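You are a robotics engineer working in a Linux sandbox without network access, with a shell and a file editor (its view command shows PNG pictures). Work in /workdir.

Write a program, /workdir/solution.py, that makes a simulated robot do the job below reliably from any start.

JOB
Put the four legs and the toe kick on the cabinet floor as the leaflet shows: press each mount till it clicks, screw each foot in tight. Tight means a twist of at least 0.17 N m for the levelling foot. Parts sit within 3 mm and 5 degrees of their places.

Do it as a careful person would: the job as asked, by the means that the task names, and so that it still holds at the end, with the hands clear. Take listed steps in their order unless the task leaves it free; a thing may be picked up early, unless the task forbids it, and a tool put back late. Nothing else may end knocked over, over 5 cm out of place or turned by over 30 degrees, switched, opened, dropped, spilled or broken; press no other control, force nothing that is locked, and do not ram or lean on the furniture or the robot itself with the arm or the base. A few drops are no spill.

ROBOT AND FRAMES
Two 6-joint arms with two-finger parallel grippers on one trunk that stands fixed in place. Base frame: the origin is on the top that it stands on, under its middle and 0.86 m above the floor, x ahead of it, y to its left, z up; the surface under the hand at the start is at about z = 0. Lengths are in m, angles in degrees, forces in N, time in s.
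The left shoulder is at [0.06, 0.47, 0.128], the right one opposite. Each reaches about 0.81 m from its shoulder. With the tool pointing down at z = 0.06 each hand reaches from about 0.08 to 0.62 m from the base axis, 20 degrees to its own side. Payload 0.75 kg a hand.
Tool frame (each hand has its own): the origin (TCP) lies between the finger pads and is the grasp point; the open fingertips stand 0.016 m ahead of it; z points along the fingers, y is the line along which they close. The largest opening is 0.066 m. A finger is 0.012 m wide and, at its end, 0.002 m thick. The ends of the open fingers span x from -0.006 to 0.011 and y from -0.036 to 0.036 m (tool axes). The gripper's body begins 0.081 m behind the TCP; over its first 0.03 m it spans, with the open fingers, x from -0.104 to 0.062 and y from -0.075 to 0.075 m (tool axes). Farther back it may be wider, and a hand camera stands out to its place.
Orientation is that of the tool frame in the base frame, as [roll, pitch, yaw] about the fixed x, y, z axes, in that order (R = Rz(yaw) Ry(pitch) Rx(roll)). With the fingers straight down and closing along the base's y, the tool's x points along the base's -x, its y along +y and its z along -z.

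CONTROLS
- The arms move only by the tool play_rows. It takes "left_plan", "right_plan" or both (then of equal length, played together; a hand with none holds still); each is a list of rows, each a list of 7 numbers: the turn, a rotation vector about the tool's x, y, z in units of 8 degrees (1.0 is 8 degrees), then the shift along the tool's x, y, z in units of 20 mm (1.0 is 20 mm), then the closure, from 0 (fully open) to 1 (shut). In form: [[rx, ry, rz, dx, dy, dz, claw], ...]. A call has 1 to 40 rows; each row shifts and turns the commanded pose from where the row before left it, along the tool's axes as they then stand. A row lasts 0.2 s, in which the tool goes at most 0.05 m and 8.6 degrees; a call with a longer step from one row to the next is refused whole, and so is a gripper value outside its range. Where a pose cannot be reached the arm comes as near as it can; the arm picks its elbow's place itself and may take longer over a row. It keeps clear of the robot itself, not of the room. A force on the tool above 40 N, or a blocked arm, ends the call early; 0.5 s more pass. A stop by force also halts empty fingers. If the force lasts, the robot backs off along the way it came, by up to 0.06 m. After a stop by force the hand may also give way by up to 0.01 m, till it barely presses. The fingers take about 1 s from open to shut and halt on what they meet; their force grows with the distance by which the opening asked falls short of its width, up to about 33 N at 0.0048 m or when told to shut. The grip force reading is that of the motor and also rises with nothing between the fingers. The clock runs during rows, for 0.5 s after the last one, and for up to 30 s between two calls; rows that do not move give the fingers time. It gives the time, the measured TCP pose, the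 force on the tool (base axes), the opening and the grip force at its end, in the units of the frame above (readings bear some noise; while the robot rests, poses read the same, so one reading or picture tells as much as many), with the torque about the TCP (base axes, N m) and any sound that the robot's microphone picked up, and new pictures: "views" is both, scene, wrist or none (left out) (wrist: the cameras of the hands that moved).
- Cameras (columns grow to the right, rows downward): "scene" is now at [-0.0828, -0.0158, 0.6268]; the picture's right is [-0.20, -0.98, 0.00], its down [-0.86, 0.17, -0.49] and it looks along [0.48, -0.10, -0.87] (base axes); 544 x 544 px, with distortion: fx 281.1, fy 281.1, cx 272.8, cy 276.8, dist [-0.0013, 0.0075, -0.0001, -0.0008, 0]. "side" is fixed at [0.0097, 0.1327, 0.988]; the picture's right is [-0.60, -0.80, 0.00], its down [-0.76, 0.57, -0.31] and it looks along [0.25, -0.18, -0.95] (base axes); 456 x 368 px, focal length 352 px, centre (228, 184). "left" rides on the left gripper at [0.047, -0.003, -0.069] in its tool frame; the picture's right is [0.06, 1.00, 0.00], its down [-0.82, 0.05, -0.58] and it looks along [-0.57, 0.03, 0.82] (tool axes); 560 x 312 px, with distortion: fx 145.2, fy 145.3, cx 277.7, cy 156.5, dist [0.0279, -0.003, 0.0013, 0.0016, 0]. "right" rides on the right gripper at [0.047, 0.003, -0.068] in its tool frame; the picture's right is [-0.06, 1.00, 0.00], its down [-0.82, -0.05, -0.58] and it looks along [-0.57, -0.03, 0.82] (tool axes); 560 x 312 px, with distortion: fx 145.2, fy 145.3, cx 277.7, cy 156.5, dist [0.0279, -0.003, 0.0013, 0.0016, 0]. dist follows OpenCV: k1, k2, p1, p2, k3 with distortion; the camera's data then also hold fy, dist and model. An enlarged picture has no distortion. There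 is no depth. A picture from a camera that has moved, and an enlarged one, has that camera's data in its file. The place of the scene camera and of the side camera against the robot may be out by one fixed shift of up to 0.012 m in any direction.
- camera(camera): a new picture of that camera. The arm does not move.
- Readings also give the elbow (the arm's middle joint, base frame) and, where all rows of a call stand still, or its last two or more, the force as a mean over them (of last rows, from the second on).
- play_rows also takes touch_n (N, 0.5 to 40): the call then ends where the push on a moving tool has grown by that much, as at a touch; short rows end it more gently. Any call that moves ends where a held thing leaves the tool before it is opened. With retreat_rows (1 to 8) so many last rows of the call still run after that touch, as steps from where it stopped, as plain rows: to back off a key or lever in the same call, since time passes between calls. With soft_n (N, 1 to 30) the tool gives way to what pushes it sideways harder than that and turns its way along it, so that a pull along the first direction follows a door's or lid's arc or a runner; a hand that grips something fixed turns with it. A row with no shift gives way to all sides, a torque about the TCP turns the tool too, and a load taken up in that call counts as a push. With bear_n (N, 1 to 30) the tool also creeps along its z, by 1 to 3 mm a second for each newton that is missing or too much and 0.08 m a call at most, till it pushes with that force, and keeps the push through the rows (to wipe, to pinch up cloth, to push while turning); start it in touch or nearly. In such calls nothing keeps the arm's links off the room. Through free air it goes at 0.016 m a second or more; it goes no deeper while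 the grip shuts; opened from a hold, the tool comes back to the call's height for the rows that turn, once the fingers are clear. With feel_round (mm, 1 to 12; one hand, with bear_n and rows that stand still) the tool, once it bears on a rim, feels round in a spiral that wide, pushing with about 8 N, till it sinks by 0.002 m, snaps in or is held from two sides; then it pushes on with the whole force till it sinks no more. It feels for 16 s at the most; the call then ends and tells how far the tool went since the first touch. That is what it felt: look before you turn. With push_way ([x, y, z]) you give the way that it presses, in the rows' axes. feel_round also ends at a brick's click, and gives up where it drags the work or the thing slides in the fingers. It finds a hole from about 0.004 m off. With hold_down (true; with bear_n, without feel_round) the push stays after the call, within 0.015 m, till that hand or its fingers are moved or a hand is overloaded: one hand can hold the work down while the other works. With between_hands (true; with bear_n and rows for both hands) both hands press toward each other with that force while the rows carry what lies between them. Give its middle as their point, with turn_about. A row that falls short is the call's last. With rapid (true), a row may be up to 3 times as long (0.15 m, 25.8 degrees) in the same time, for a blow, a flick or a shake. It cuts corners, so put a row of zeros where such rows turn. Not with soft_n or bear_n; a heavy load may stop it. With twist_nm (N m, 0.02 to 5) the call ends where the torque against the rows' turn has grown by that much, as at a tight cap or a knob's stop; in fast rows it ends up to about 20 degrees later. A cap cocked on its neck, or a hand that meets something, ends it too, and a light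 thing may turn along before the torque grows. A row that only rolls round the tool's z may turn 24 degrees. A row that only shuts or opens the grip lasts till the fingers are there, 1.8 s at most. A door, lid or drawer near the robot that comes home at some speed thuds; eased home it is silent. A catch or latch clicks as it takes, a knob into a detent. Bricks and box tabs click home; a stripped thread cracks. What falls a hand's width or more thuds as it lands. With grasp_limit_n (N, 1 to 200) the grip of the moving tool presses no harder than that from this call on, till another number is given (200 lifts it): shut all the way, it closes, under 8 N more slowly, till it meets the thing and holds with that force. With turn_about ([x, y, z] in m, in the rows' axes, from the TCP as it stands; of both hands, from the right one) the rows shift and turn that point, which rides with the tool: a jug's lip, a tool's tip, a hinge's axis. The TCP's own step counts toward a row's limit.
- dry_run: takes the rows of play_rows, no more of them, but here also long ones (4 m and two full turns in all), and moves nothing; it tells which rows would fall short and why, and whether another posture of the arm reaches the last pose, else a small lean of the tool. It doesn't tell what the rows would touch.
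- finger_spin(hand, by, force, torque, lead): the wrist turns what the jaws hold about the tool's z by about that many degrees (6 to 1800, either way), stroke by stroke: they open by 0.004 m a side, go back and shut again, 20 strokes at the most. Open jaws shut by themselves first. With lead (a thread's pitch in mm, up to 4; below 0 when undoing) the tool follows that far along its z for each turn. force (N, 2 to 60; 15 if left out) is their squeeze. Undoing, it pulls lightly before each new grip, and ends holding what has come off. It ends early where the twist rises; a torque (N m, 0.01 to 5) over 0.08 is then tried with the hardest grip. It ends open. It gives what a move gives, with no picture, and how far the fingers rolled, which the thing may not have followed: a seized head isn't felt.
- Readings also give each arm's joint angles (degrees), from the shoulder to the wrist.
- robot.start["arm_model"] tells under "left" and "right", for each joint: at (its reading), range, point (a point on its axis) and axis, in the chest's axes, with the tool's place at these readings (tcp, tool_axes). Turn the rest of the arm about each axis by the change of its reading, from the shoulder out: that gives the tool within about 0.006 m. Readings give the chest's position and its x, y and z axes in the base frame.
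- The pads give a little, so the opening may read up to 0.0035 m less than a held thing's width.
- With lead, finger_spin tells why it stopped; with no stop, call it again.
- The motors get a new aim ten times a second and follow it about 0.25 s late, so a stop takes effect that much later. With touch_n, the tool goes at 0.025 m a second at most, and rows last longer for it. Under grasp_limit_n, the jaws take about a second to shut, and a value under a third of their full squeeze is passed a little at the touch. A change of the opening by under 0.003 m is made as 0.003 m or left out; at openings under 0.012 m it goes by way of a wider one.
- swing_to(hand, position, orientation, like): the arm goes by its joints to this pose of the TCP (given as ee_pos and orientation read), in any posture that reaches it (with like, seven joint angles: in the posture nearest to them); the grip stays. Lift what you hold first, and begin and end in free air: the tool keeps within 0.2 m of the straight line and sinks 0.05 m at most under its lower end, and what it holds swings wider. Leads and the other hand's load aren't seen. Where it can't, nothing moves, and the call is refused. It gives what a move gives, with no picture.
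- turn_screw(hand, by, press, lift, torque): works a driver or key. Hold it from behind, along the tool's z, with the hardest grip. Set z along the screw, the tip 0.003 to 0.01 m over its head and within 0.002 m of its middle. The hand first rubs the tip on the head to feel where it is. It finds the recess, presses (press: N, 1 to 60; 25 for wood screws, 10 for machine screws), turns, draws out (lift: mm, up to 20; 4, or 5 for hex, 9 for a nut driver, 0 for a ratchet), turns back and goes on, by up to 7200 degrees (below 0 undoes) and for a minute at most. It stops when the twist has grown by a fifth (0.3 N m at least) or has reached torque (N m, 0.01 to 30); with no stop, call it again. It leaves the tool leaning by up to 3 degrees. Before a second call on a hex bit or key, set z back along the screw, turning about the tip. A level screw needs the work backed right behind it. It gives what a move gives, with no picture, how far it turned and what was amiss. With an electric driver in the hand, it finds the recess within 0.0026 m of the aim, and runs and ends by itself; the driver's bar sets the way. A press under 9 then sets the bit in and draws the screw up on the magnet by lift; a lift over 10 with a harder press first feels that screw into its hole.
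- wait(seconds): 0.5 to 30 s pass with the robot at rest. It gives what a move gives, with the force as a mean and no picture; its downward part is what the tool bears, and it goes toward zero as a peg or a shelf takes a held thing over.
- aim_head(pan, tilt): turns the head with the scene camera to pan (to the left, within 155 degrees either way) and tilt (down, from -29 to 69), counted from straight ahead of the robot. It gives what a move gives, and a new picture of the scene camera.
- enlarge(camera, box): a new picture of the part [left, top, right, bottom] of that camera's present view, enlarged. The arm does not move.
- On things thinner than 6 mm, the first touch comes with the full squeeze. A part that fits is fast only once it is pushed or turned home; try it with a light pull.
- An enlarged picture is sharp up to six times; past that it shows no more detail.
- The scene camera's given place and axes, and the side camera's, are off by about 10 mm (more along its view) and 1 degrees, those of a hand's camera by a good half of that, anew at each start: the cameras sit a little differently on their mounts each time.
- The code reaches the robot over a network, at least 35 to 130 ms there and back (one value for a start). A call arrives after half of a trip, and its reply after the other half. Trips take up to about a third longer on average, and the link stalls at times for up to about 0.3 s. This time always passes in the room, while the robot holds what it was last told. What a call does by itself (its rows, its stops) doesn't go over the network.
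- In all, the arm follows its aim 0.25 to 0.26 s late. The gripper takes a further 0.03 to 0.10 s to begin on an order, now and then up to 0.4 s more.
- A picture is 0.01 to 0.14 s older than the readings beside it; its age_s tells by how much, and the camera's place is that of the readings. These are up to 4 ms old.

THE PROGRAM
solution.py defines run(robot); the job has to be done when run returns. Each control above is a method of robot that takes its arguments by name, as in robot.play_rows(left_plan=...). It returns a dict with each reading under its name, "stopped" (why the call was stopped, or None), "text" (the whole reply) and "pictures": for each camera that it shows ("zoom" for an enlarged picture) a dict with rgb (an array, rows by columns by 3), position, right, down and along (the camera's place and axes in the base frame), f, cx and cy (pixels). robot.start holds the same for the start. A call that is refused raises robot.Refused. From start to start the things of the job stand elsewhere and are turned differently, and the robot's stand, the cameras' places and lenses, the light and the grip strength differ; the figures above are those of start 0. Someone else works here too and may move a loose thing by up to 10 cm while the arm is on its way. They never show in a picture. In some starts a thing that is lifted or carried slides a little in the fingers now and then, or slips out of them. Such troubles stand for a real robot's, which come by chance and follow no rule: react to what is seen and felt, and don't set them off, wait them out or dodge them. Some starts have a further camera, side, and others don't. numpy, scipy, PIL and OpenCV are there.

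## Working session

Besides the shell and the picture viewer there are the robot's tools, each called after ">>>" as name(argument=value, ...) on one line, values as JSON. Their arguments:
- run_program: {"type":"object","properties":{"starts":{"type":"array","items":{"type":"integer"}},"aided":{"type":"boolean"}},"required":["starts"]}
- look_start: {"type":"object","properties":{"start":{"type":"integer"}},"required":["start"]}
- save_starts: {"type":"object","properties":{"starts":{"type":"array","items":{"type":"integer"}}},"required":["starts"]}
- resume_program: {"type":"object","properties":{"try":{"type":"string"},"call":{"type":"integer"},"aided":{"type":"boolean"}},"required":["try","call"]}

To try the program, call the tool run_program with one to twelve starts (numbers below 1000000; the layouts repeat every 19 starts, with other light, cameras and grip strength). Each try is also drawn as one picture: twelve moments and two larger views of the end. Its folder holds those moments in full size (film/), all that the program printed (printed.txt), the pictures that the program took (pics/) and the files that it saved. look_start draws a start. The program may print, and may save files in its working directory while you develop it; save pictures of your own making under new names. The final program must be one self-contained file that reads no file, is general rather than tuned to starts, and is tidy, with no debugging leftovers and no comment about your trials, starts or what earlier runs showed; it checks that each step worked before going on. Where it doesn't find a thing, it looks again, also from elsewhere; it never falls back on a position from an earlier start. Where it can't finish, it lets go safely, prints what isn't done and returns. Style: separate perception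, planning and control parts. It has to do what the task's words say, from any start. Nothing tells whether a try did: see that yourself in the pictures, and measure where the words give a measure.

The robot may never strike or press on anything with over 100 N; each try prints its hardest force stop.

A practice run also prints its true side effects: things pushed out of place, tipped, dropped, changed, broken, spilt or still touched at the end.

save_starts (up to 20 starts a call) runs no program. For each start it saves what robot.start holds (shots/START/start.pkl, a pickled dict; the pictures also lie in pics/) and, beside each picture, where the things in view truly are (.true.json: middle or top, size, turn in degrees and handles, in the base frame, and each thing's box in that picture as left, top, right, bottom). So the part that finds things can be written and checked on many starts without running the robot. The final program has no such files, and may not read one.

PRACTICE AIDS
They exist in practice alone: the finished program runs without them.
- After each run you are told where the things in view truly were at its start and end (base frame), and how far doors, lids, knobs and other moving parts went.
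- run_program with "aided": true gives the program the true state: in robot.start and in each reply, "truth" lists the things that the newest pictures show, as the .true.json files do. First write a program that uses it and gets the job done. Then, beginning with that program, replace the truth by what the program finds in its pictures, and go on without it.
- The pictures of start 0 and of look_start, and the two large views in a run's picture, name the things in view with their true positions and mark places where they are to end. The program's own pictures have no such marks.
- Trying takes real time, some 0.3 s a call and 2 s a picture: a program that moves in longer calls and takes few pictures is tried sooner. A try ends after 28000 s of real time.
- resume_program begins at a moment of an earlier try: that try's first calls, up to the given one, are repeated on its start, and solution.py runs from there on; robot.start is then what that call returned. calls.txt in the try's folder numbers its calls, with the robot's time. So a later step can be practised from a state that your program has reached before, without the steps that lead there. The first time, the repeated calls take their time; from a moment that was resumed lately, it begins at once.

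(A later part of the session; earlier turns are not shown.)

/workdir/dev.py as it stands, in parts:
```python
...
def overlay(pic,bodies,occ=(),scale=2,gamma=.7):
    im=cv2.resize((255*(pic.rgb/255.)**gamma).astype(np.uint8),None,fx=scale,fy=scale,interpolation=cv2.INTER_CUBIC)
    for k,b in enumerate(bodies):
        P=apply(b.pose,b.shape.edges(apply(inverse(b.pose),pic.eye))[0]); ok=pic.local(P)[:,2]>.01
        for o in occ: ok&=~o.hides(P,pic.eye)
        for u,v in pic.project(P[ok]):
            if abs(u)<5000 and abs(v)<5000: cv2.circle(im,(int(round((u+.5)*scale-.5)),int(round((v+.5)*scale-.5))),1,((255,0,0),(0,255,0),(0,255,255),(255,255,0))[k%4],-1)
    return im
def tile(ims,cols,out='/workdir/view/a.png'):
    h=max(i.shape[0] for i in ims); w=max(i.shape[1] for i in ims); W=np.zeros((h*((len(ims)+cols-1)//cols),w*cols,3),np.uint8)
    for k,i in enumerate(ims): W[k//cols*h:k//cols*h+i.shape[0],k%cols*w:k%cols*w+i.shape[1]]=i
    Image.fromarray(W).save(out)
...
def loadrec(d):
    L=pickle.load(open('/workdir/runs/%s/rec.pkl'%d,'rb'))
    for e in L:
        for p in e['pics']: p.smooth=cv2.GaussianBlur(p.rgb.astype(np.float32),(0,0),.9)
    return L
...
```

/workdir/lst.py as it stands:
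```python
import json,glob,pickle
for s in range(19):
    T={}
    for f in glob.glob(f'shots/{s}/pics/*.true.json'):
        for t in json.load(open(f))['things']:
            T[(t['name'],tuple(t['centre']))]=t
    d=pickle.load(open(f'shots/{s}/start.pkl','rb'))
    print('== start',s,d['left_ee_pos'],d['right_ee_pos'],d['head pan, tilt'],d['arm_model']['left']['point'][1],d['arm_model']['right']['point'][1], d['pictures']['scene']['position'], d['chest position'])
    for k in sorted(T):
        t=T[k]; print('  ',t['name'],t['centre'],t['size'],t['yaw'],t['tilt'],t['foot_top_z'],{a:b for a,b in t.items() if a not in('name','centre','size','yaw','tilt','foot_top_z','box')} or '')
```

```bash
cd /workdir; cat src/10_geometry.py src/20_shapes.py src/30_kinematics.py
```

```text
"""Fits four legs and the toe kick to the cabinet floor, as the leaflet shows."""
import cv2
import numpy as np
from scipy.optimize import least_squares
from scipy.spatial.transform import Rotation

# ----------------------------------------------------------------------------
# Geometry
# ----------------------------------------------------------------------------

rad, deg, norm = np.radians, np.degrees, np.linalg.norm
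UP = np.array([0.0, 0.0, 1.0])


def rot(vector):
    return Rotation.from_rotvec(vector).as_matrix()


def rotvec(matrix):
    return Rotation.from_matrix(matrix[:3, :3]).as_rotvec()


def rot_y(angle):
    c, s = np.cos(angle), np.sin(angle)
    return np.array([[c, 0, s], [0, 1, 0], [-s, 0, c]])


def rot_z(angle):
    c, s = np.cos(angle), np.sin(angle)
    return np.array([[c, -s, 0], [s, c, 0], [0, 0, 1]])


def frame(rotation=None, place=(0, 0, 0)):
    pose = np.eye(4)
    pose[:3, 3] = place
    if rotation is not None:
        pose[:3, :3] = rotation
    return pose


def inverse(pose):
    return frame(pose[:3, :3].T, -pose[:3, :3].T @ pose[:3, 3])


def apply(pose, points):
    return np.asarray(points) @ pose[:3, :3].T + pose[:3, 3]


def unit(vector):
    return vector / (norm(vector, axis=-1, keepdims=True) + 1e-12)


def shifted(pose, offset):
    return frame(pose[:3, :3], pose[:3, 3] + offset)


def twisted(pose, twist):
    """The pose shifted by twist[:3] and turned about its own origin by twist[3:]."""
    return frame(rot(twist[3:]) @ pose[:3, :3], pose[:3, 3] + twist[:3])


def difference(pose, other):
    """The twist that takes other to pose."""
    return np.r_[pose[:3, 3] - other[:3, 3], rotvec(pose[:3, :3] @ other[:3, :3].T)]


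def aligning(axis, target):
    """The smallest rotation that takes one direction into another."""
    normal = np.cross(axis, target)
    if norm(normal) < 1e-9:
        normal = np.cross(axis, [1.0, 0.3, 0.0]) * 1e-9
    return rot(normal / norm(normal) * np.arctan2(norm(np.cross(axis, target)), axis @ target))


def angle_between(a, b):
    return deg(np.arccos(np.clip(unit(a) @ unit(b), -1, 1)))


def tilt_of(pose):
    return angle_between(pose[:3, 2], UP)


def yaw_of(pose):
    return np.arctan2(pose[1, 0], pose[0, 0])


def circle(radius, z, count, centre=(0, 0), start=0.0, end=2 * np.pi):
    """Points and tangents of a level circle or arc."""
    a = start + (np.arange(count) + 0.5) * (end - start) / count
    points = np.c_[centre[0] + radius * np.cos(a), centre[1] + radius * np.sin(a), np.full(count, z)]
    return points, np.c_[-np.sin(a), np.cos(a), np.zeros(count)]


def segment(a, b, count):
    """Points and tangents of a straight line."""
    a, b = np.array(a, float), np.array(b, float)
    share = (np.arange(count) + 0.5) / count
    return a + share[:, None] * (b - a), np.tile(unit(b - a), (count, 1))


# ----------------------------------------------------------------------------
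# Shapes of the things
# ----------------------------------------------------------------------------

MAT_Z, PANEL_Z = 0.014, 0.032


class Ring:
    """A cylinder about the z axis, hollow where bore is not zero."""

    def __init__(self, radius, low, high, bore=0.0, centre=(0, 0)):
        self.radius, self.low, self.high, self.bore = radius, low, high, bore
        self.centre = np.array(centre, float)

    def distance(self, points):
        radial = norm(points[..., :2] - self.centre, axis=-1)
        side = np.maximum(radial - self.radius, self.bore - radial if self.bore else -1)
        end = np.maximum(points[..., 2] - self.high, self.low - points[..., 2])
        return np.hypot(np.maximum(side, 0), np.maximum(end, 0)) + np.minimum(np.maximum(side, end), 0)

    def hides(self, points, eye, skin=0.0002):
        way, flat = eye - points, points[:, :2] - self.centre
        rise = np.where(abs(way[:, 2]) < 1e-9, 1e-9, way[:, 2])
        ends = (np.array([[self.low + skin], [self.high - skin]]) - points[:, 2]) / rise
        first, last = np.maximum(ends.min(0), 0), np.minimum(ends.max(0), 1)
        nearest = -(flat * way[:, :2]).sum(1) / ((way[:, :2] ** 2).sum(1) + 1e-12)
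        radial = [norm(flat + t[:, None] * way[:, :2], axis=1)
                  for t in (np.clip(nearest, first, last), first, last)]
        return ((first < last) & (radial[0] < self.radius - skin)
                & (np.maximum(radial[1], radial[2]) > self.bore + skin))


class Block:
    """A convex solid: the points p with normals @ p <= limits."""

    def __init__(self, normals, limits):
        size = norm(np.array(normals, float), axis=1)
        self.normals, self.limits = np.array(normals) / size[:, None], np.array(limits) / size

    @classmethod
    def box(cls, low, high):
        return cls(np.r_[np.eye(3), -np.eye(3)], np.r_[high, -np.array(low)])

    def distance(self, points):
        return (points @ self.normals.T - self.limits).max(-1)

    def hides(self, points, eye, skin=0.0002):
        rate = (eye - points) @ self.normals.T
        rate = np.where(abs(rate) < 1e-9, 1e-9, rate)
        crossing = (self.limits - skin - points @ self.normals.T) / rate
        return np.where(rate < 0, crossing, 0).max(1).clip(0) < np.where(rate > 0, crossing, 1).min(1).clip(None, 1)


class Shape:
    """A solid made of pieces, with lines that show as edges in a picture."""

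    def __init__(self, name, pieces, lines=()):
        self.name, self.pieces, self.lines = name, pieces, list(lines)

    def distance(self, points):
        return np.min([piece.distance(points) for piece in self.pieces], 0)

    def hides(self, points, eye):
        return np.any([piece.hides(points, eye) for piece in self.pieces], 0)

    def contours(self, eye):
        """Further lines that depend on where the eye is."""
        return []

    def edges(self, eye):
        lines = self.lines + self.contours(eye)
        points, tangents = (np.concatenate([line[k] for line in lines]) for k in (0, 1))
        signs = np.concatenate([np.full(len(line[0]), line[2] if len(line) > 2 else 0) for line in lines])
        seen = ~self.hides(points, eye)
        return points[seen], tangents[seen], signs[seen]


class Body:
    """A shape at a pose."""

    def __init__(self, shape, pose):
        self.shape, self.pose = shape, pose

    @property
    def place(self):
        return self.pose[:3, 3]

    @property
    def axis(self):
        return self.pose[:3, 2]

    def distance(self, points):
        return self.shape.distance(apply(inverse(self.pose), points))

    def hides(self, points, eye):
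        back = inverse(self.pose)
        return self.shape.hides(apply(back, points), apply(back, eye))


class Panel(Shape):
    """The cabinet floor: origin in the middle of its top, y toward the blue stripe."""

    HALF = np.array([0.14, 0.12])
    STRIPE = (0.094, 0.110)
    HOLES = np.array([[0.1, 0.045, 0], [-0.1, 0.045, 0], [0.1, -0.08, 0], [-0.1, -0.08, 0]])

    def __init__(self):
        lines = [(*segment([0.135, self.STRIPE[1], 0], [-0.135, self.STRIPE[1], 0], 30), 1),
                 (*segment([-0.135, self.STRIPE[0], 0], [0.135, self.STRIPE[0], 0], 30), 1)]
        lines += [(*circle(0.008, 0, 20, hole), 1) for hole in self.HOLES]
        super().__init__('panel', [Block.box([*-self.HALF, -0.018], [*self.HALF, 0])], lines)

    def contours(self, eye):
        """The outline of the top; a long side that faces the eye is as white as the top."""
        corners = np.c_[self.HALF * [[1, 1], [-1, 1], [-1, -1], [1, -1]], np.zeros(4)]
        return [(*segment(a, b, 40), -1) for k, (a, b) in enumerate(zip(corners, np.roll(corners, -1, 0)))
                if k % 2 or (eye - a) @ np.cross(b - a, UP) < 0]


class Turned(Shape):
    """A round part, with its origin in its middle and z up as it is to be fitted."""

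    def __init__(self, name, pieces, rims):
        super().__init__(name, pieces, [circle(r, z, int(12 + 1600 * r)) for r, z in rims])
        self.half = max(piece.high for piece in pieces)

    def contours(self, eye):
        lines, facing, away = [], np.arctan2(eye[1], eye[0]), norm(eye[:2])
        for piece in self.pieces:
            if away > 1.05 * piece.radius:
                for turn in (-1, 1):
                    a = facing + turn * np.arccos(piece.radius / away)
                    x, y = piece.radius * np.cos(a), piece.radius * np.sin(a)
                    count = int(2 + 500 * (piece.high - piece.low))
                    lines.append(segment([x, y, piece.low + 0.001], [x, y, piece.high - 0.001], count))
        return lines


PANEL = Panel()
MOUNT = Turned('mount', [Ring(0.0075, -0.0195, -0.0075), Ring(0.028, -0.0075, -0.0015),
                         Ring(0.02025, -0.0015, 0.0195, 0.016)],
               [(0.0075, -0.0195), (0.028, -0.0075), (0.028, -0.0015), (0.02025, 0.0195), (0.016, 0.0195)])
TUBE = Turned('tube', [Ring(0.015, -0.04, 0.04, 0.0097)],
              [(0.015, -0.04), (0.015, 0.04), (0.0097, 0.04), (0.0097, -0.04)])
FOOT = Turned('foot', [Ring(0.009, -0.016, 0.004), Ring(0.026, 0.004, 0.016)],
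              [(0.009, -0.016), (0.026, 0.004), (0.026, 0.016), (0.021, 0.016)])


# ----------------------------------------------------------------------------
# Kinematics
# ----------------------------------------------------------------------------

SIDES = {'left': -1, 'right': 1}
ELBOW_OFFSET, UPPER_ARM, FOREARM, HAND = 0.05955, 0.3, 0.3, 0.1997
JOINT_LOW = rad([-170, -100, 16, -170, -100, -171])
JOINT_HIGH = rad([170, 68, 170, 170, 123, 171])


class Kinematics:
    """One arm, as its motors read it and, once calibrated, as it truly stands."""

    def __init__(self, side):
        self.shoulder = np.array([0.06, -0.47 * SIDES[side], 0.128])
        self.offsets = np.zeros(6)
        self.shift = np.zeros(3)
        self.camera = None

    def links(self, joints):
        """Places of elbow and wrist, and the pose of the tool, as the motors read them."""
        upper = rot_z(joints[0]) @ rot_y(joints[1])
        fore = upper @ rot_y(joints[2])
        hand = fore @ rot_z(joints[3]) @ rot_y(joints[4]) @ rot_z(joints[5])
        elbow = self.shoulder + upper @ [ELBOW_OFFSET, 0, UPPER_ARM]
        wrist = elbow + FOREARM * fore[:, 2]
        return elbow, wrist, frame(hand, wrist + HAND * hand[:, 2])

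    def read_pose(self, joints):
        return self.links(joints)[2]

    def read_joints(self, pose):
        wrist = pose[:3, 3] - HAND * pose[:3, 2] - self.shoulder
        upper, bend = np.hypot(ELBOW_OFFSET, UPPER_ARM), np.arctan2(ELBOW_OFFSET, UPPER_ARM)
        cosine = (wrist @ wrist - upper ** 2 - FOREARM ** 2) / (2 * upper * FOREARM)
        if abs(cosine) > 1:
            return None
        elbow = np.arccos(cosine)
        waist = np.arctan2(wrist[1], wrist[0])
        shoulder = (np.arctan2(np.hypot(wrist[0], wrist[1]), wrist[2]) - bend
                    - np.arctan2(FOREARM * np.sin(elbow), upper + FOREARM * cosine))
        rest = (rot_z(waist) @ rot_y(shoulder + elbow + bend)).T @ pose[:3, :3]
        return np.array([waist, shoulder, elbow + bend, np.arctan2(rest[1, 2], rest[0, 2]),
                         np.arccos(np.clip(rest[2, 2], -1, 1)), np.arctan2(rest[2, 1], -rest[2, 0])])

    def pose(self, joints):
        return shifted(self.read_pose(joints + self.offsets), self.shift)

    def joints(self, pose):
        """Joint readings that bring the tool truly to the pose, or None."""
        joints = self.read_joints(shifted(pose, -self.shift))
        if joints is None:
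            return None
        joints = joints - self.offsets
        return joints if (joints > JOINT_LOW).all() and (joints < JOINT_HIGH).all() else None

    def calibrate(self, sightings):
        """Fits joint offsets and camera mount to pairs of joints and true camera poses.

        Returns each sighting's miss in metres."""
        nominal = self.camera
        spread = np.r_[[0.02] * 3, [0.05] * 3, [0.008] * 3, [0.012] * 3, 0.012, 0.012, 0.002]

        def misses(x):
            mount = twisted(nominal, x[6:12])
            return np.array([difference(shifted(self.read_pose(q + x[:6]), x[12:]) @ mount, seen)
                             for q, seen in sightings]) * [1, 1, 1, 0.2, 0.2, 0.2]

        best = least_squares(lambda x: np.r_[misses(x).ravel() / 0.0004, x / spread],
                             np.zeros(15), loss='soft_l1', x_scale=spread).x
        miss = norm(misses(best), axis=1)
        self.offsets, self.shift, self.camera = best[:6], best[12:], twisted(nominal, best[6:12])
        return miss
```

```bash
cd /workdir; cat src/40_edges.py src/70_arm.py dev.py build.py
```

```text
# ----------------------------------------------------------------------------
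# Perception: pictures and fitting shapes to their edges
# ----------------------------------------------------------------------------

def camera_pose(data):
    u, _, v = np.linalg.svd(np.column_stack([data['right'], data['down'], data['along']]))
    return frame(u @ v, data['position'])


class Picture:
    """A picture without distortion and the pose that it was taken from."""

    def __init__(self, data, pose=None):
        self.rgb = np.asarray(data['rgb'])
        self.smooth = cv2.GaussianBlur(self.rgb.astype(np.float32), (0, 0), 0.9)
        self.size = np.array(self.rgb.shape[1::-1])
        self.focal = data['f']
        self.centre = np.array([data['cx'], data['cy']]) - 0.5
        self.pose = camera_pose(data) if pose is None else pose

    @property
    def eye(self):
        return self.pose[:3, 3]

    def local(self, points):
        return (points - self.eye) @ self.pose[:3, :3]

    def project(self, points):
        local = self.local(points)
        return self.centre + self.focal * local[..., :2] / np.maximum(local[..., 2:], 1e-3)

    def holds(self, pixels, margin=3):
        return ((pixels > margin) & (pixels < self.size - 1 - margin)).all(-1)

    def rays(self, pixels):
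        flat = (np.asarray(pixels, float) - self.centre) / self.focal
        return np.concatenate([flat, np.ones(flat.shape[:-1] + (1,))], -1) @ self.pose[:3, :3].T

    def on_level(self, pixels, z):
        rays = self.rays(pixels)
        return self.eye + rays * (z - self.eye[2]) / rays[..., 2:]

    def colours(self, pixels):
        grid = pixels.reshape(len(pixels), -1, 2).astype(np.float32)
        found = cv2.remap(self.smooth, grid, None, cv2.INTER_LINEAR, borderMode=cv2.BORDER_REPLICATE)
        return found.reshape(pixels.shape[:-1] + (3,))

    def edges_near(self, points, tangents, signs, reach):
        """Finds the edge next to each point, within reach pixels.

        A sign of 1 asks for an edge that is darker to the left of the tangent."""
        pixels = self.project(points)
        along = unit(self.project(points + 1e-4 * tangents) - pixels)
        across = np.c_[-along[:, 1], along[:, 0]]
        steps = np.arange(-reach - 2, reach + 3)
        grid = (pixels[:, None, None] + steps[None, :, None, None] * across[:, None, None]
                + np.array([-1.5, 0, 1.5])[None, None, :, None] * along[:, None, None])
        profile = np.sqrt(self.colours(grid).mean(2) + 8)
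        slope = (profile[:, 2:] - profile[:, :-2]) / 2
        strength = np.where(slope.sum(2) * signs[:, None] < 0, 0, norm(slope, axis=2))
        before, here, after = strength[:, :-2], strength[:, 1:-1], strength[:, 2:]
        offsets = steps[2:-2] + 0.5 * (before - after) / np.minimum(before - 2 * here + after, -1e-6)
        merit = np.where((here >= before) & (here > after),
                         np.sqrt(here) * np.exp(-0.5 * (offsets / (0.8 * reach + 0.5)) ** 2), 0)
        pick = np.arange(len(points)), merit.argmax(1)
        found = merit[pick] > 0
        return pixels + across * np.where(found, offsets[pick], 0)[:, None], across, here[pick] * found


FREE = np.array([0.03, 0.03, 0.03, 0.5, 0.5, 0.5])


def fit_pose(shape, pose, pictures, reaches, spread=FREE, occluders=()):
    """Moves a shape until its edges lie on those in the pictures.

    The edges are sought within each of the reaches (m) in turn. Returns the pose,
    the share of its visible edges that were matched, and their number."""
    prior, share, count = pose, 0.0, 0
    for reach in reaches:
        matches, sought = [], 0
        for picture in pictures:
            points, tangents, signs = shape.edges(apply(inverse(pose), picture.eye))
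            world = apply(pose, points)
            seen = picture.holds(picture.project(world)) & (picture.local(world)[:, 2] > 0.02)
            for body in occluders:
                seen[seen] = ~body.hides(world[seen], picture.eye)
            if seen.sum() < 3:
                continue
            scale = picture.focal / np.median(picture.local(world[seen])[:, 2])
            pixels, across, strength = picture.edges_near(
                world[seen], tangents[seen] @ pose[:3, :3].T, signs[seen], int(np.clip(reach * scale, 2, 60)))
            weight = np.clip((strength - 0.04) / 0.12, 0, 1)
            matches.append((picture, points[seen], pixels, across, weight, max(0.25 * reach * scale, 0.35)))
            sought += seen.sum()
        if not matches:
            return prior, 0.0, 0
        for _ in range(4):
            normal = np.diag(1 / spread ** 2)
            pull = -normal @ difference(pose, prior)
            count = 0
            for picture, points, pixels, across, weight, sigma in matches:
                world = apply(pose, points)
                local = picture.local(world)
                miss = ((picture.project(world) - pixels) * across).sum(1) / sigma
                gradient = np.c_[across, -(across * local[:, :2]).sum(1) / local[:, 2]]
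                gradient = gradient @ picture.pose[:3, :3].T * picture.focal / (local[:, 2:] * sigma)
                jacobian = np.c_[gradient, np.cross(world - pose[:3, 3], gradient)]
                trust = 0.25 * weight / (1 + (miss / 1.5) ** 2) ** 2
                normal = normal + jacobian.T @ (jacobian * trust[:, None])
                pull = pull - jacobian.T @ (trust * miss)
                count += ((abs(miss) < 2.5) & (weight > 0.3)).sum()
            pose = twisted(pose, np.linalg.solve(normal, pull))
        share = count / sought
    return pose, share, count


# ----------------------------------------------------------------------------
# Control: moving an arm
# ----------------------------------------------------------------------------

DEAD_BAND = rad([0.20, 0.62, 0.55, 0.25, 0.12, 0.32])
STIFFNESS = np.array([43.0, 265.0, 227.0, 10.0, 37.0, 10.4])


class Arm:
    """Moves one arm along joint paths and makes up for the friction in its joints."""

    def __init__(self, robot, side):
        self.robot, self.side = robot, side
        self.model = Kinematics(side)
        self.claw = 0.0
        self.heading = np.zeros(6)
        self.take(robot.start)
        self.aim = self.joints.copy()
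        self.model.camera = inverse(self.read_pose) @ camera_pose(robot.start['pictures'][side])

    def take(self, reply):
        self.reply = reply
        turn = Rotation.from_euler('xyz', self.reading('orientation'), degrees=True)
        self.read_pose = frame(turn.as_matrix(), self.reading('ee_pos'))
        sign = SIDES[self.side]
        coarse = rad(self.reading('joint angles'))[[0, 1, 3, 4, 5, 6]] * [sign, 1, 1, sign, 1, sign]
        fine = self.model.read_joints(self.read_pose)
        self.joints = fine if fine is not None and abs(fine - coarse).max() < rad(0.6) else coarse
        return reply

    def reading(self, name):
        return self.reply[f'{self.side}_{name}']

    @property
    def pose(self):
        return self.model.pose(self.joints)

    @property
    def gap(self):
        return self.reading('finger_gap')

    def play(self, rows, **options):
        return self.take(self.robot.play_rows(**{f'{self.side}_plan': rows}, **options))

    def rows(self, aims):
        """Rows that lead the command through the given joint aims."""
        rows, last = [], self.model.read_pose(self.aim)
        for aim in aims:
            pose = self.model.read_pose(aim)
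            turn, shift = rotvec(last[:3, :3].T @ pose[:3, :3]), pose[:3, 3] - last[:3, 3]
            count = int(max(1, np.ceil(norm(shift) / 0.048), np.ceil(deg(norm(turn)) / 8.4)))
            for k in range(count):
                local = (last[:3, :3] @ rot(turn * k / count)).T @ shift
                rows.append([float(x) for x in (*deg(turn) / 8 / count, *local / 0.02 / count, self.claw)])
            last = pose
        return rows

    def command(self, aims, **options):
        """Plays joint aims; tells whether they were played to the end."""
        rows = self.rows(aims)
        for first in range(0, len(rows), 40):
            reply = self.play(rows[first:first + 40], **options)
            if reply['stopped'] or any('out of reach' in key for key in reply):
                self.forget_aim()
                return False
        self.aim = aims[-1].copy()
        return True

    def forget_aim(self):
        self.aim, self.heading = self.joints.copy(), np.zeros(6)

    def follow(self, path, **options):
        """Follows a joint path, each joint's aim leading by its dead band."""
        aims, turned_at = [], self.joints.copy()
        lead = self.aim - self.joints - DEAD_BAND * self.heading
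        for joints in path:
            travel = joints - turned_at
            moved = (abs(travel) > rad(0.12)) | (travel * self.heading > 0)
            self.heading = np.where(moved, np.sign(travel), self.heading)
            turned_at = np.where(moved, joints, turned_at)
            aims.append(joints + lead + DEAD_BAND * self.heading)
        return self.command(aims + aims[-1:], **options)

    def sweep(self, goal, speed=0.035):
        """Goes to a posture in a straight line of the joints, easing in and out."""
        start = self.joints
        way = norm(self.model.read_pose(goal)[:3, 3] - self.read_pose[:3, 3])
        count = int(np.ceil(1.5 * max(way / speed, deg(abs(goal - start).max()) / 8, 0.5)))
        share = np.arange(1, count + 1) / count
        arrived = self.follow([start + (goal - start) * s * s * (3 - 2 * s) for s in share])
        if arrived and way > 0.05:
            self.aim = self.joints + DEAD_BAND * self.heading
        return arrived

    def line(self, goal, speed=0.01, **options):
        """Goes straight to a pose, speed metres a row."""
        start = self.pose
        twist = difference(goal, start)
        count = int(np.ceil(max(norm(twist[:3]) / speed, deg(norm(twist[3:])) / 5, 1)))
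        path = [self.model.joints(twisted(start, twist * (k + 1) / count)) for k in range(count)]
        if any(joints is None for joints in path):
            return False
        return self.follow(path, **options)

    def settle(self, goal, tolerance=0.0006, tries=6):
        """Nudges the joints until the tool is at the pose; returns the miss."""
        for _ in range(tries):
            miss = difference(goal, self.pose)
            if norm(miss[:3]) < tolerance and deg(norm(miss[3:])) < 1.0:
                break
            wanted = goal if deg(norm(miss[3:])) > 0.8 else None
            error = self.model.joints(goal) - self.joints if wanted is not None else self.shift_error(miss[:3])
            heading = np.where(abs(error) > rad(0.03), np.sign(error), 0)
            slack = abs(heading - self.heading) * heading * DEAD_BAND * 0.6
            self.heading = np.where(heading != 0, heading, self.heading)
            aim = self.aim + slack + error * abs(heading)
            if not self.command([aim, aim]):
                break
        return norm(goal[:3, 3] - self.pose[:3, 3])

    def jacobian(self):
        here = self.pose
        return np.column_stack([difference(self.model.pose(self.joints + 1e-4 * step), here) / 1e-4
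                                for step in np.eye(6)])

    def push(self, force, steps=5, **options):
        """Adds a force at the tool by moving each aim as far as its joint gives."""
        change = self.jacobian()[:3].T @ force / STIFFNESS
        aims = [self.aim + change * (k + 1) / steps for k in range(steps)]
        return self.command(aims + aims[-1:] * 2, **options)

    def shift_error(self, shift):
        """The turns of the three big joints that shift the tool."""
        jacobian = self.jacobian()[:3, :3]
        return np.r_[np.linalg.solve(jacobian.T @ jacobian + 1e-4 * np.eye(3), jacobian.T @ shift), 0, 0, 0]

    def grip(self, claw, **options):
        self.claw = float(claw)
        return self.play([[0, 0, 0, 0, 0, 0, self.claw]], **options)

    def picture(self, box):
        data = self.robot.enlarge(camera=self.side, box=[int(x) for x in box])['pictures']['zoom']
        return Picture(data, self.pose @ self.model.camera)


from core import *
import pickle,os
from PIL import Image
np.set_printoptions(suppress=True,precision=2,linewidth=200)
def down(p,yaw=0,pitch=0,roll=0): return frame(rot_z(rad(yaw))@rot_y(np.pi)@rot_y(rad(pitch))@rot([rad(roll),0,0]),p)
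def calposes(m,side,c):
    sh=m.shoulder[:2]; az=np.arctan2(*(c[:2]-sh)[::-1]); out=[]
    for spin,pitch,roll,z in [(0,0,0,.21),(80,0,0,.17),(70,22,-18,.17),(0,32,0,.16),(-70,22,18,.17),(-85,0,0,.17),(-20,-18,0,.19)]:
        R=rot_z(az)@rot_y(-rad(pitch))@rot([rad(roll),0,0])@rot_y(np.pi)@rot_z(rad(spin*SIDES[side]))
        look=R@[-.2,0,1]; p=np.r_[c[:2],.032]-look/-look[2]*(z+.069-.032)-R@[.047,0,-.069]
        p[0]=np.clip(p[0],.15,.40); p[2]=z
        for k in range(40):
            q=m.read_joints(frame(R,p))
            if q is not None and q[2]>rad(35): break
            p[:2]+=(sh-p[:2])/norm(sh-p[:2])*.01
        out.append(q)
    return out
def park(a): return a.model.read_joints(down([0.24,-0.42*SIDES[a.side],0.28],16*SIDES[a.side]))
def overlay(pic,bodies,occ=(),scale=2,gamma=.7):
    im=cv2.resize((255*(pic.rgb/255.)**gamma).astype(np.uint8),None,fx=scale,fy=scale,interpolation=cv2.INTER_CUBIC)
    for k,b in enumerate(bodies):
        P=apply(b.pose,b.shape.edges(apply(inverse(b.pose),pic.eye))[0]); ok=pic.local(P)[:,2]>.01
        for o in occ: ok&=~o.hides(P,pic.eye)
        for u,v in pic.project(P[ok]):
            if abs(u)<5000 and abs(v)<5000: cv2.circle(im,(int(round((u+.5)*scale-.5)),int(round((v+.5)*scale-.5))),1,((255,0,0),(0,255,0),(0,255,255),(255,255,0))[k%4],-1)
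    return im
def tile(ims,cols,out='/workdir/view/a.png'):
    h=max(i.shape[0] for i in ims); w=max(i.shape[1] for i in ims); W=np.zeros((h*((len(ims)+cols-1)//cols),w*cols,3),np.uint8)
    for k,i in enumerate(ims): W[k//cols*h:k//cols*h+i.shape[0],k%cols*w:k%cols*w+i.shape[1]]=i
    Image.fromarray(W).save(out)
def show(a,tag=''):
    r=a.reply;h=a.side; T=a.pose
    print(tag,'t',r['time'],'p',T[:3,3]*1000,'z',deg(T[:2,2]),'F',r[h+'_ft_force'],r[h+'_wrist_torque'],'gap',r[h+'_finger_gap'],r[h+'_grasp_force'],r['stopped'],{k:v for k,v in r.items() if not k.startswith(('left_','right_','chest','head')) and k not in('text','time','stopped','pictures','truth','arm_model') and 'joints allow' not in k} or '')
def dev_calibrate(a,Tp):
    S=[]; corr=np.eye(4)
    for q in calposes(a.model,a.side,Tp[:3,3]):
        a.sweep(q); pics=[a.picture(b) for b in ([0,0,560,312],[130,0,430,167])]; nom=pics[0].pose; best=None
        for k in range(5):
            c=corr@frame(rot(np.random.randn(3)*.04*(k>0)))
            for p in pics: p.pose=nom@c
            T,sh,n=fit_pose(PANEL,Tp,pics,(.02,.012,.006,.003,.001,.0005),np.r_[[.05]*3,[.1]*3])
            if best is None or n>best[0]: best=(n,sh,Tp@inverse(T)@pics[0].pose)
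            if sh>.6: break
        if best[0]>150: S.append((a.joints,best[2])); corr=inverse(nom)@best[2]
    print(a.side,'cal',a.model.calibrate(S)*1000,deg(a.model.offsets),a.model.shift*1000,a.model.camera[:3,3]*1000)
def truth(r,name): return [t for t in r['truth'] if name in t['name']]
def save_state(arms,name,**k): pickle.dump(dict(arms={h:{x:getattr(a,x) for x in('model','claw','heading','aim')} for h,a in arms.items()},**k),open('/workdir/st_%s.pkl'%name,'wb'))
def load_state(robot,name):
    D=pickle.load(open('/workdir/st_%s.pkl'%name,'rb')); arms={}
    for h,d in D['arms'].items():
        a=Arm.__new__(Arm); a.robot=robot; a.side=h; a.__dict__.update(d); a.take(robot.start); arms[h]=a
    return arms,D
class Rec:
    def __init__(s): s.L=[]
    def __call__(s,a,tag,boxes=([0,0,560,312],[190,90,370,190])):
        pics=[a.picture(b) for b in boxes]
        for p in pics: p.smooth=None
        s.L.append(dict(tag=tag,side=a.side,pose=a.pose,gap=a.gap,pics=pics,truth=a.reply.get('truth'))); pickle.dump(s.L,open('rec.pkl','wb'))
def loadrec(d):
    L=pickle.load(open('/workdir/runs/%s/rec.pkl'%d,'rb'))
    for e in L:
        for p in e['pics']: p.smooth=cv2.GaussianBlur(p.rgb.astype(np.float32),(0,0),.9)
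    return L
def goto(a,T):
    a.sweep(a.model.joints(T)); m=a.settle(T); return m
import glob
def survey(k): return pickle.load(open([f for f in glob.glob('/workdir/runs/00[678]_start%d/log.pkl'%k)][0],'rb'))
def dev_pick(a,G,rec=None,up=.09):
    goto(a,shifted(G,[0,0,up])); a.line(shifted(G,[0,0,.03])); a.settle(shifted(G,[0,0,.03]))
    if rec: rec(a,'hover')
    a.line(G,.006); a.settle(G,.001); a.grip(1)
    if rec: rec(a,'grip')
    a.line(shifted(G,[0,0,up]))
def dev_over(a,G,rec=None,up=.06):
    goto(a,shifted(G,[0,0,up])); a.line(shifted(G,[0,0,.004])); a.settle(shifted(G,[0,0,.004]))
    if rec: rec(a,'over')
import glob,sys
src=''.join(open(f).read() for f in sorted(glob.glob('/workdir/src/*.py'))).rstrip()+'\n'
open('/workdir/core.py','w').write(src)
if len(sys.argv)>1: open('/workdir/solution.py','w').write(src)
```

```bash
cd /workdir; cat solution.py; cat v1.py; cat survey.py; python lst.py | head -40
```

```text
import sys; sys.path.insert(0,'/workdir')
from dev import *
def run(robot):
    A,D=load_state(robot,'cal11'); Tp=D['Tp']; rec=Rec(); sys.stdout=open('log.txt','w',buffering=1)
    def near(k,p): return [(t['centre'],t['tilt']) for t in truth(robot.camera(camera=a.side),k) if norm(np.array(t['centre'][:2])-p[:2])<.03]
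    for h,m,t,k in (('right',[.203,-.137],[.364,-.138],0),('left',[.257,.318],[.297,.234],1)):
        a=A[h]; s=SIDES[h]; H=apply(Tp,PANEL.HOLES[k])
        dev_pick(a,down(m+[.053],50*s),rec); G=down(H+[0,0,.038],45*s); dev_over(a,G,rec)
        a.line(shifted(G,[0,0,-.012]),.003); show(a,'in'); a.push(-26*UP,6); show(a,'press'); a.push(26*UP); a.grip(0); a.line(shifted(G,[0,0,.09]),.02); print(near('mount',H)); rec(a,'mount')
        dev_pick(a,down(t+[.086],(50 if s>0 else 10)*s),rec); G=down(np.r_[H[:2],.0605+.072],45*s); dev_over(a,G,rec,.04)
        a.line(shifted(G,[0,0,-.008]),.002); show(a,'in'); print(near('tube',H))
        a.grip(0); robot.wait(seconds=1); print('released',near('tube',H)); a.forget_aim(); a.settle(frame(G[:3,:3],a.pose[:3,3])); a.grip(1); show(a,'again')
        for i in range(8):
            a.push(-4*UP,3); show(a,'push'); print(near('tube',H))
        a.push(30*UP); a.grip(0); a.line(shifted(G,[0,0,.06]),.02); rec(a,'tube'); print(near('tube',H))
        for yaw,dx,dy,p in ((0,-.02,.1,0),(90,-.03,.09,0),(45,-.05,.1,20)):
            G=down([.462+dx,.06-dy*s,.15],yaw*s,p); q=a.model.joints(G)
            if q is not None: a.sweep(q); rec(a,'kick',([0,0,560,312],[140,40,420,196]))
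        a.sweep(park(a))
    save_state(A,'k0',Tp=Tp)
from dev import *
import sys
L=loadrec(sys.argv[1]); D=pickle.load(open('st_cal11.pkl','rb'))
ims=[]
for e in L:
    if e['tag'] in sys.argv[2:]:
        for p in e['pics']: ims.append(overlay(p,[],scale=1.3))
tile(ims,2)
import sys; sys.path.insert(0,'/workdir')
from lib import *
def run(robot):
    log=[]; out=open('log.txt','w')
    H={h:Arm(robot,h) for h in SG}
    for h in H: H[h].jmove(PARK[h])
    r=robot.aim_head(pan=0,tilt=58); wide=r['pictures']['scene']; truth=r['truth']
    tiles=[robot.enlarge(camera='scene',box=[u,v,u+136,v+136])['pictures']['zoom'] for v in (150,280) for u in (8,138,268,398)]
    parts=[(t,zoom(robot,'scene',wide,t['centre'],46)) for t in truth if t['name'] in('leg mount','leg tube','levelling foot') and (t['tilt']>10 or np.random.rand()<.25)]
    c=np.array([t for t in truth if 'panel' in t['name']][0]['centre'])
    for h in H:
        a=H[h]
        for i,q in enumerate(calposes(h,c)):
            a.jmove(q,rest=1); log.append(dict(kind='hand',h=h,aim=a.aim,r={k:v for k,v in a.r.items() if k!='pictures'},pics=[robot.enlarge(camera=h,box=b)['pictures']['zoom'] for b in ([0,0,560,312],[130,0,430,167])]))
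            print(h,np.round(deg(a.aim-a.q),2),[k for k in a.r if 'reach' in k or 'clear' in k],file=out)
        q=calposes(h,c)[0]; a.jmove(q); T=fk(h,q); T[2,3]=.125; T[:2,3]=c[:2]+np.array([np.random.uniform(-.06,.02),-.09*SG[h]])
        a.jmove(ik(h,T),rest=1); st=[(a.aim,a.q,a.r['time'])]; rg=np.random.default_rng(int(abs(c[1])*1e4+c[0]*1e3)+SG[h]); k=rg.integers(3)
        if k==0: seq=[np.full(6,x) for x in [.1]*14+[-.1]*22+[.2]*10]
        elif k==1: seq=[rg.choice([-1,1],6)*rg.choice([.1,.2,.4,.8,1.2],6) for _ in range(45)]
        else: seq=[np.full(6,x) for x in [1.5,.2,.2,0,0,-1,-.3,-.3,-.3,0,.5,.5,.3,.3,0,0,-1.5,0,0,1.5,0,0,-.7,0,-.7,0,.7,0,.7,0]]
        for d in seq:
            q=a.aim+rad(d)*[1,-1,-1,1,1,1]
            if fk(h,q)[2,3]<.105: q=a.aim-rad(d)*[1,-1,-1,1,1,1]
            a.follow([q,q]); st.append((a.aim,a.q,a.r['time']))
        log.append(dict(kind='servo',h=h,k=k,st=st)); a.jmove(ik(h,T),rest=1)
        for cl in (0,.5,1):
            a.grip(cl); log.append(dict(kind='finger',h=h,r={k:v for k,v in a.r.items() if k!='pictures'},pics=[robot.enarge(camera=h,box=b)['pictures']['zoom'] if 0 else robot.enlarge(camera=h,box=b)['pictures']['zoom'] for b in ([190,100,370,200],)]))
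        if abs(c[1]-.06)<.002 and abs(c[0]-.283)<.002:
            a.grip(0)
            for cl,yaw,pitch,roll in [(0,0,0,0),(0,45,0,0),(0,90,0,0),(0,135,0,0),(0,180,0,0),(0,90,0,-35),(0,90,35,-20),(0,0,35,0),(1,0,35,0),(1,0,0,0),(1,90,0,0),(1,90,0,-35),(1,-60,0,0)]:
                G=down([c[0]-.06,c[1]-.03*SG[h],.16],yaw*SG[h],pitch,roll*SG[h]); q=ik(h,G)
                if q is None or abs(q[5])>3 or q[4]>2.15: continue
                a.claw=cl; a.jmove(q,rest=4); log.append(dict(kind='look',h=h,r={k:v for k,v in a.r.items() if k!='pictures'},pics=[zoom(robot,'scene',wide,(a.T@[0,0,z,1])[:3],w) for z,w in((-.03,46),(-.08,110))]))
        a.grip(0); a.jmove(calposes(h,c)[0]); a.jmove(PARK[h])
    pickle.dump(dict(log=log,start=robot.start,wide=wide,tiles=tiles,parts=parts,truth=truth),open('log.pkl','wb'))
== start 0 [0.2878, 0.0157, 0.2242] [0.3094, -0.2822, 0.3223] [-11.5, 60.9] [0.06, 0.47, 0.0] [0.06, -0.47, 0.0] [-0.0828 -0.0158  0.6268] [0.0, -0.0001, 0.1281]
   cabinet floor panel [0.291, -0.09, 0.023] [0.28, 0.24, 0.018] -90.0 0 [0.014, 0.032] 
   leg mount [0.15, 0.121, 0.027] [0.056, 0.056, 0.039] -136.0 50 [-0.016, 0.069] 
   leg mount [0.203, -0.287, 0.035] [0.056, 0.056, 0.039] -90.0 0 [0.015, 0.054] 
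   leg mount [0.205, -0.364, 0.034] [0.056, 0.056, 0.039] 117.0 27 [-0.001, 0.069] 
   leg mount [0.277, 0.193, 0.036] [0.056, 0.056, 0.039] -88.0 3 [0.015, 0.057] 
   leg tube [0.258, 0.117, 0.054] [0.03, 0.03, 0.08] -136.0 0 [0.014, 0.094] 
   leg tube [0.28, -0.284, 0.054] [0.03, 0.03, 0.08] -117.0 0 [0.014, 0.094] 
   leg tube [0.341, -0.283, 0.054] [0.03, 0.03, 0.08] -33.0 0 [0.014, 0.094] 
   leg tube [0.36, 0.101, 0.054] [0.03, 0.03, 0.08] 120.0 0 [0.014, 0.094] 
   levelling foot [0.409, 0.187, 0.03] [0.052, 0.052, 0.032] 35.0 0 [0.014, 0.046] 
   levelling foot [0.419, -0.287, 0.032] [0.052, 0.052, 0.032] -90.0 0 [0.016, 0.048] 
   levelling foot [0.419, 0.107, 0.032] [0.052, 0.052, 0.032] -90.0 0 [0.016, 0.048] 
   levelling foot [0.473, -0.348, 0.032] [0.052, 0.052, 0.032] -90.0 0 [0.016, 0.048] 
   plinth legs kit board [0.335, -0.09, 0.018] [0.6, 0.34, 0.036] -90.0 0 [0.0, 0.036] 
   plinth legs leaflet [0.623, -0.094, 0.133] [0.42, 0.193, 0.265] -92.0 0 [0.0, 0.265] 
   toe kick [0.463, -0.09, 0.054] [0.28, 0.057, 0.08] -90.0 0 [0.014, 0.094] 
== start 1 [0.3331, 0.1173, 0.2614] [0.3212, -0.1443, 0.227] [-7.3, 62.6] [0.06, 0.47, 0.0] [0.06, -0.47, 0.0] [-0.0846 -0.0096  0.6244] [-0.0001, -0.0002, 0.1283]
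   cabinet floor panel [0.238, -0.03, 0.023] [0.28, 0.24, 0.018] -180.0 0 [0.014, 0.032] 
   leg mount [0.148, -0.267, 0.02] [0.056, 0.056, 0.039] -155.0 8 [-0.005, 0.045] 
   leg mount [0.181, 0.202, 0.034] [0.056, 0.056, 0.039] -2.0 2 [0.013, 0.054] 
   leg mount [0.257, -0.298, 0.035] [0.056, 0.056, 0.039] -90.0 0 [0.015, 0.054] 
   leg mount [0.257, 0.218, 0.035] [0.056, 0.056, 0.039] -90.0 0 [0.015, 0.054] 
   leg tube [0.351, 0.232, 0.054] [0.03, 0.03, 0.08] 145.0 0 [0.014, 0.094] 
   leg tube [0.356, 0.156, 0.054] [0.03, 0.03, 0.08] -106.0 0 [0.014, 0.094] 
   leg tube [0.365, -0.298, 0.054] [0.03, 0.03, 0.08] -90.0 0 [0.014, 0.094] 
   leg tube [0.504, -0.267, 0.054] [0.03, 0.03, 0.08] -150.0 0 [0.014, 0.094] 
   levelling foot [0.419, -0.237, 0.032] [0.052, 0.052, 0.032] -90.0 0 [0.016, 0.048] 
   levelling foot [0.419, 0.157, 0.032] [0.052, 0.052, 0.032] -90.0 0 [0.016, 0.048] 
   levelling foot [0.435, -0.314, 0.031] [0.052, 0.052, 0.032] -96.0 4 [0.013, 0.049] 
   levelling foot [0.473, 0.218, 0.032] [0.052, 0.052, 0.032] -90.0 0 [0.016, 0.048] 
   plinth legs kit board [0.335, -0.04, 0.018] [0.6, 0.34, 0.036] -90.0 0 [0.0, 0.036] 
   plinth legs leaflet [0.635, -0.04, 0.133] [0.42, 0.193, 0.265] -90.0 0 [0.0, 0.265] 
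   toe kick [0.462, -0.04, 0.054] [0.28, 0.057, 0.08] -90.0 0 [0.014, 0.094] 
== start 2 [0.3278, 0.1323, 0.2262] [0.2933, -0.1976, 0.2932] [-2.9, 55.1] [0.06, 0.47, 0.0] [0.06, -0.47, 0.0] [-0.0726 -0.0045  0.6352] [-0.0001, -0.0002, 0.128]
   cabinet floor panel [0.341, -0.04, 0.023] [0.28, 0.24, 0.018] -90.0 0 [0.014, 0.032] 
   leg mount [0.197, 0.159, 0.02] [0.056, 0.056, 0.039] 99.0 27 [-0.012, 0.052] 
   leg mount [0.221, -0.286, 0.034] [0.056, 0.056, 0.039] -142.0 0 [0.014, 0.053] 
   leg mount [0.294, 0.279, 0.024] [0.056, 0.056, 0.039] -168.0 39 [-0.013, 0.061] 
   leg mount [0.361, -0.307, 0.034] [0.056, 0.056, 0.039] -60.0 27 [-0.001, 0.069] Traceback (most recent call last):
  File "/workdir/lst.py", line 8, in <module>
    print('== start',s,d['left_ee_pos'],d['right_ee_pos'],d['head pan, tilt'],d['arm_model']['left']['point'][1],d['arm_model']['right']['point'][1], d['pictures']['scene']['position'], d['chest position'])
    ~~~~~^^^^^^^^^^^^^^^^^^^^^^^^^^^^^^^^^^^^^^^^^^^^^^^^^^^^^^^^^^^^^^^^^^^^^^^^^^^^^^^^^^^^^^^^^^^^^^^^^^^^^^^^^^^^^^^^^^^^^^^^^^^^^^^^^^^^^^^^^^^^^^^^^^^^^^^^^^^^^^^^^^^^^^^^^^^^^^^^^^^^^^^^^^^^^^^^^^^^^
BrokenPipeError: [Errno 32] Broken pipe
```

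View /workdir/start0/pics/000_scene.png

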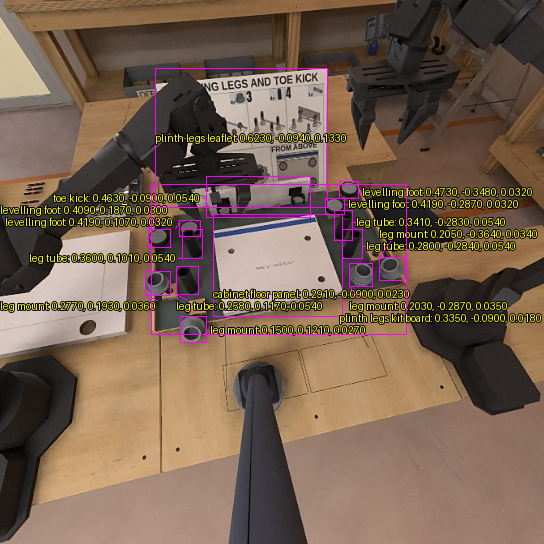

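```bash
cd /workdir; cat > t1.py <<'E'
from dev import *
L=loadrec('018_start11')
for e in L: print(e['tag'],e['side'],e['pose'][:3,3]*1000,e['gap'],[(t['name'],t['centre'],t.get('turn'),t['tilt']) for t in (e['truth'] or []) if 'kick' in t['name']])
print(L[-1]['truth'][0] if L[-1]['truth'] else None)
ims=[overlay(p,[],scale=1.4) for e in L if e['tag']=='kick' for p in e['pics'][1:]]
tile(ims,2)
E
python t1.py
```

```text
hover right [ 203.3  -136.9    82.69] 0.066 [('toe kick', [0.462, 0.06, 0.054], None, 0)]
grip right [ 201.95 -137.2    52.87] 0.0385 [('toe kick', [0.462, 0.06, 0.054], None, 0)]
over right [335.03 -38.56  70.23] 0.0385 [('toe kick', [0.462, 0.06, 0.054], None, 0)]
mount right [335.13 -38.6  162.49] 0.066 [('toe kick', [0.462, 0.06, 0.054], None, 0)]
hover right [ 363.43 -137.58  115.64] 0.066 [('toe kick', [0.462, 0.06, 0.054], None, 0)]
grip right [ 364.93 -137.69   86.77] 0.0288 [('toe kick', [0.462, 0.06, 0.054], None, 0)]
over right [336.99 -39.96 138.1 ] 0.0288 [('toe kick', [0.462, 0.06, 0.054], None, 0)]
tube right [336.17 -39.68 199.23] 0.0658 [('toe kick', [0.462, 0.06, 0.054], None, 0)]
hover left [257.27 317.9   82.68] 0.066 [('toe kick', [0.462, 0.06, 0.054], None, 0)]
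grip left [257.57 317.5   52.48] 0.0385 [('toe kick', [0.462, 0.06, 0.054], None, 0)]
over left [336.39 159.63  74.05] 0.0385 [('toe kick', [0.462, 0.06, 0.054], None, 0)]
mount left [334.04 159.55 161.46] 0.066 [('toe kick', [0.462, 0.06, 0.054], None, 0)]
hover left [296.5  234.32 116.04] 0.066 [('toe kick', [0.462, 0.06, 0.054], None, 0)]
grip left [295.54 233.26  84.4 ] 0.0285 [('toe kick', [0.462, 0.06, 0.054], None, 0)]
over left [336.83 160.02 136.79] 0.0285 [('toe kick', [0.462, 0.06, 0.054], None, 0)]
tube left [334.77 159.82 199.75] 0.066 [('toe kick', [0.462, 0.06, 0.054], None, 0)]
kick left [441.8  159.56 148.96] 0.066 [('toe kick', [0.462, 0.06, 0.054], None, 0)]
kick left [431.59 150.21 146.82] 0.066 [('toe kick', [0.462, 0.06, 0.054], None, 0)]
kick left [415.25 159.13 153.12] 0.066 [('toe kick', [0.462, 0.06, 0.054], None, 0)]
{'name': 'cabinet floor panel', 'centre': [0.29, 0.059, 0.023], 'size': [0.28, 0.24, 0.018], 'yaw': -90.0, 'tilt': 0, 'foot_top_z': [0.014, 0.032]}
```

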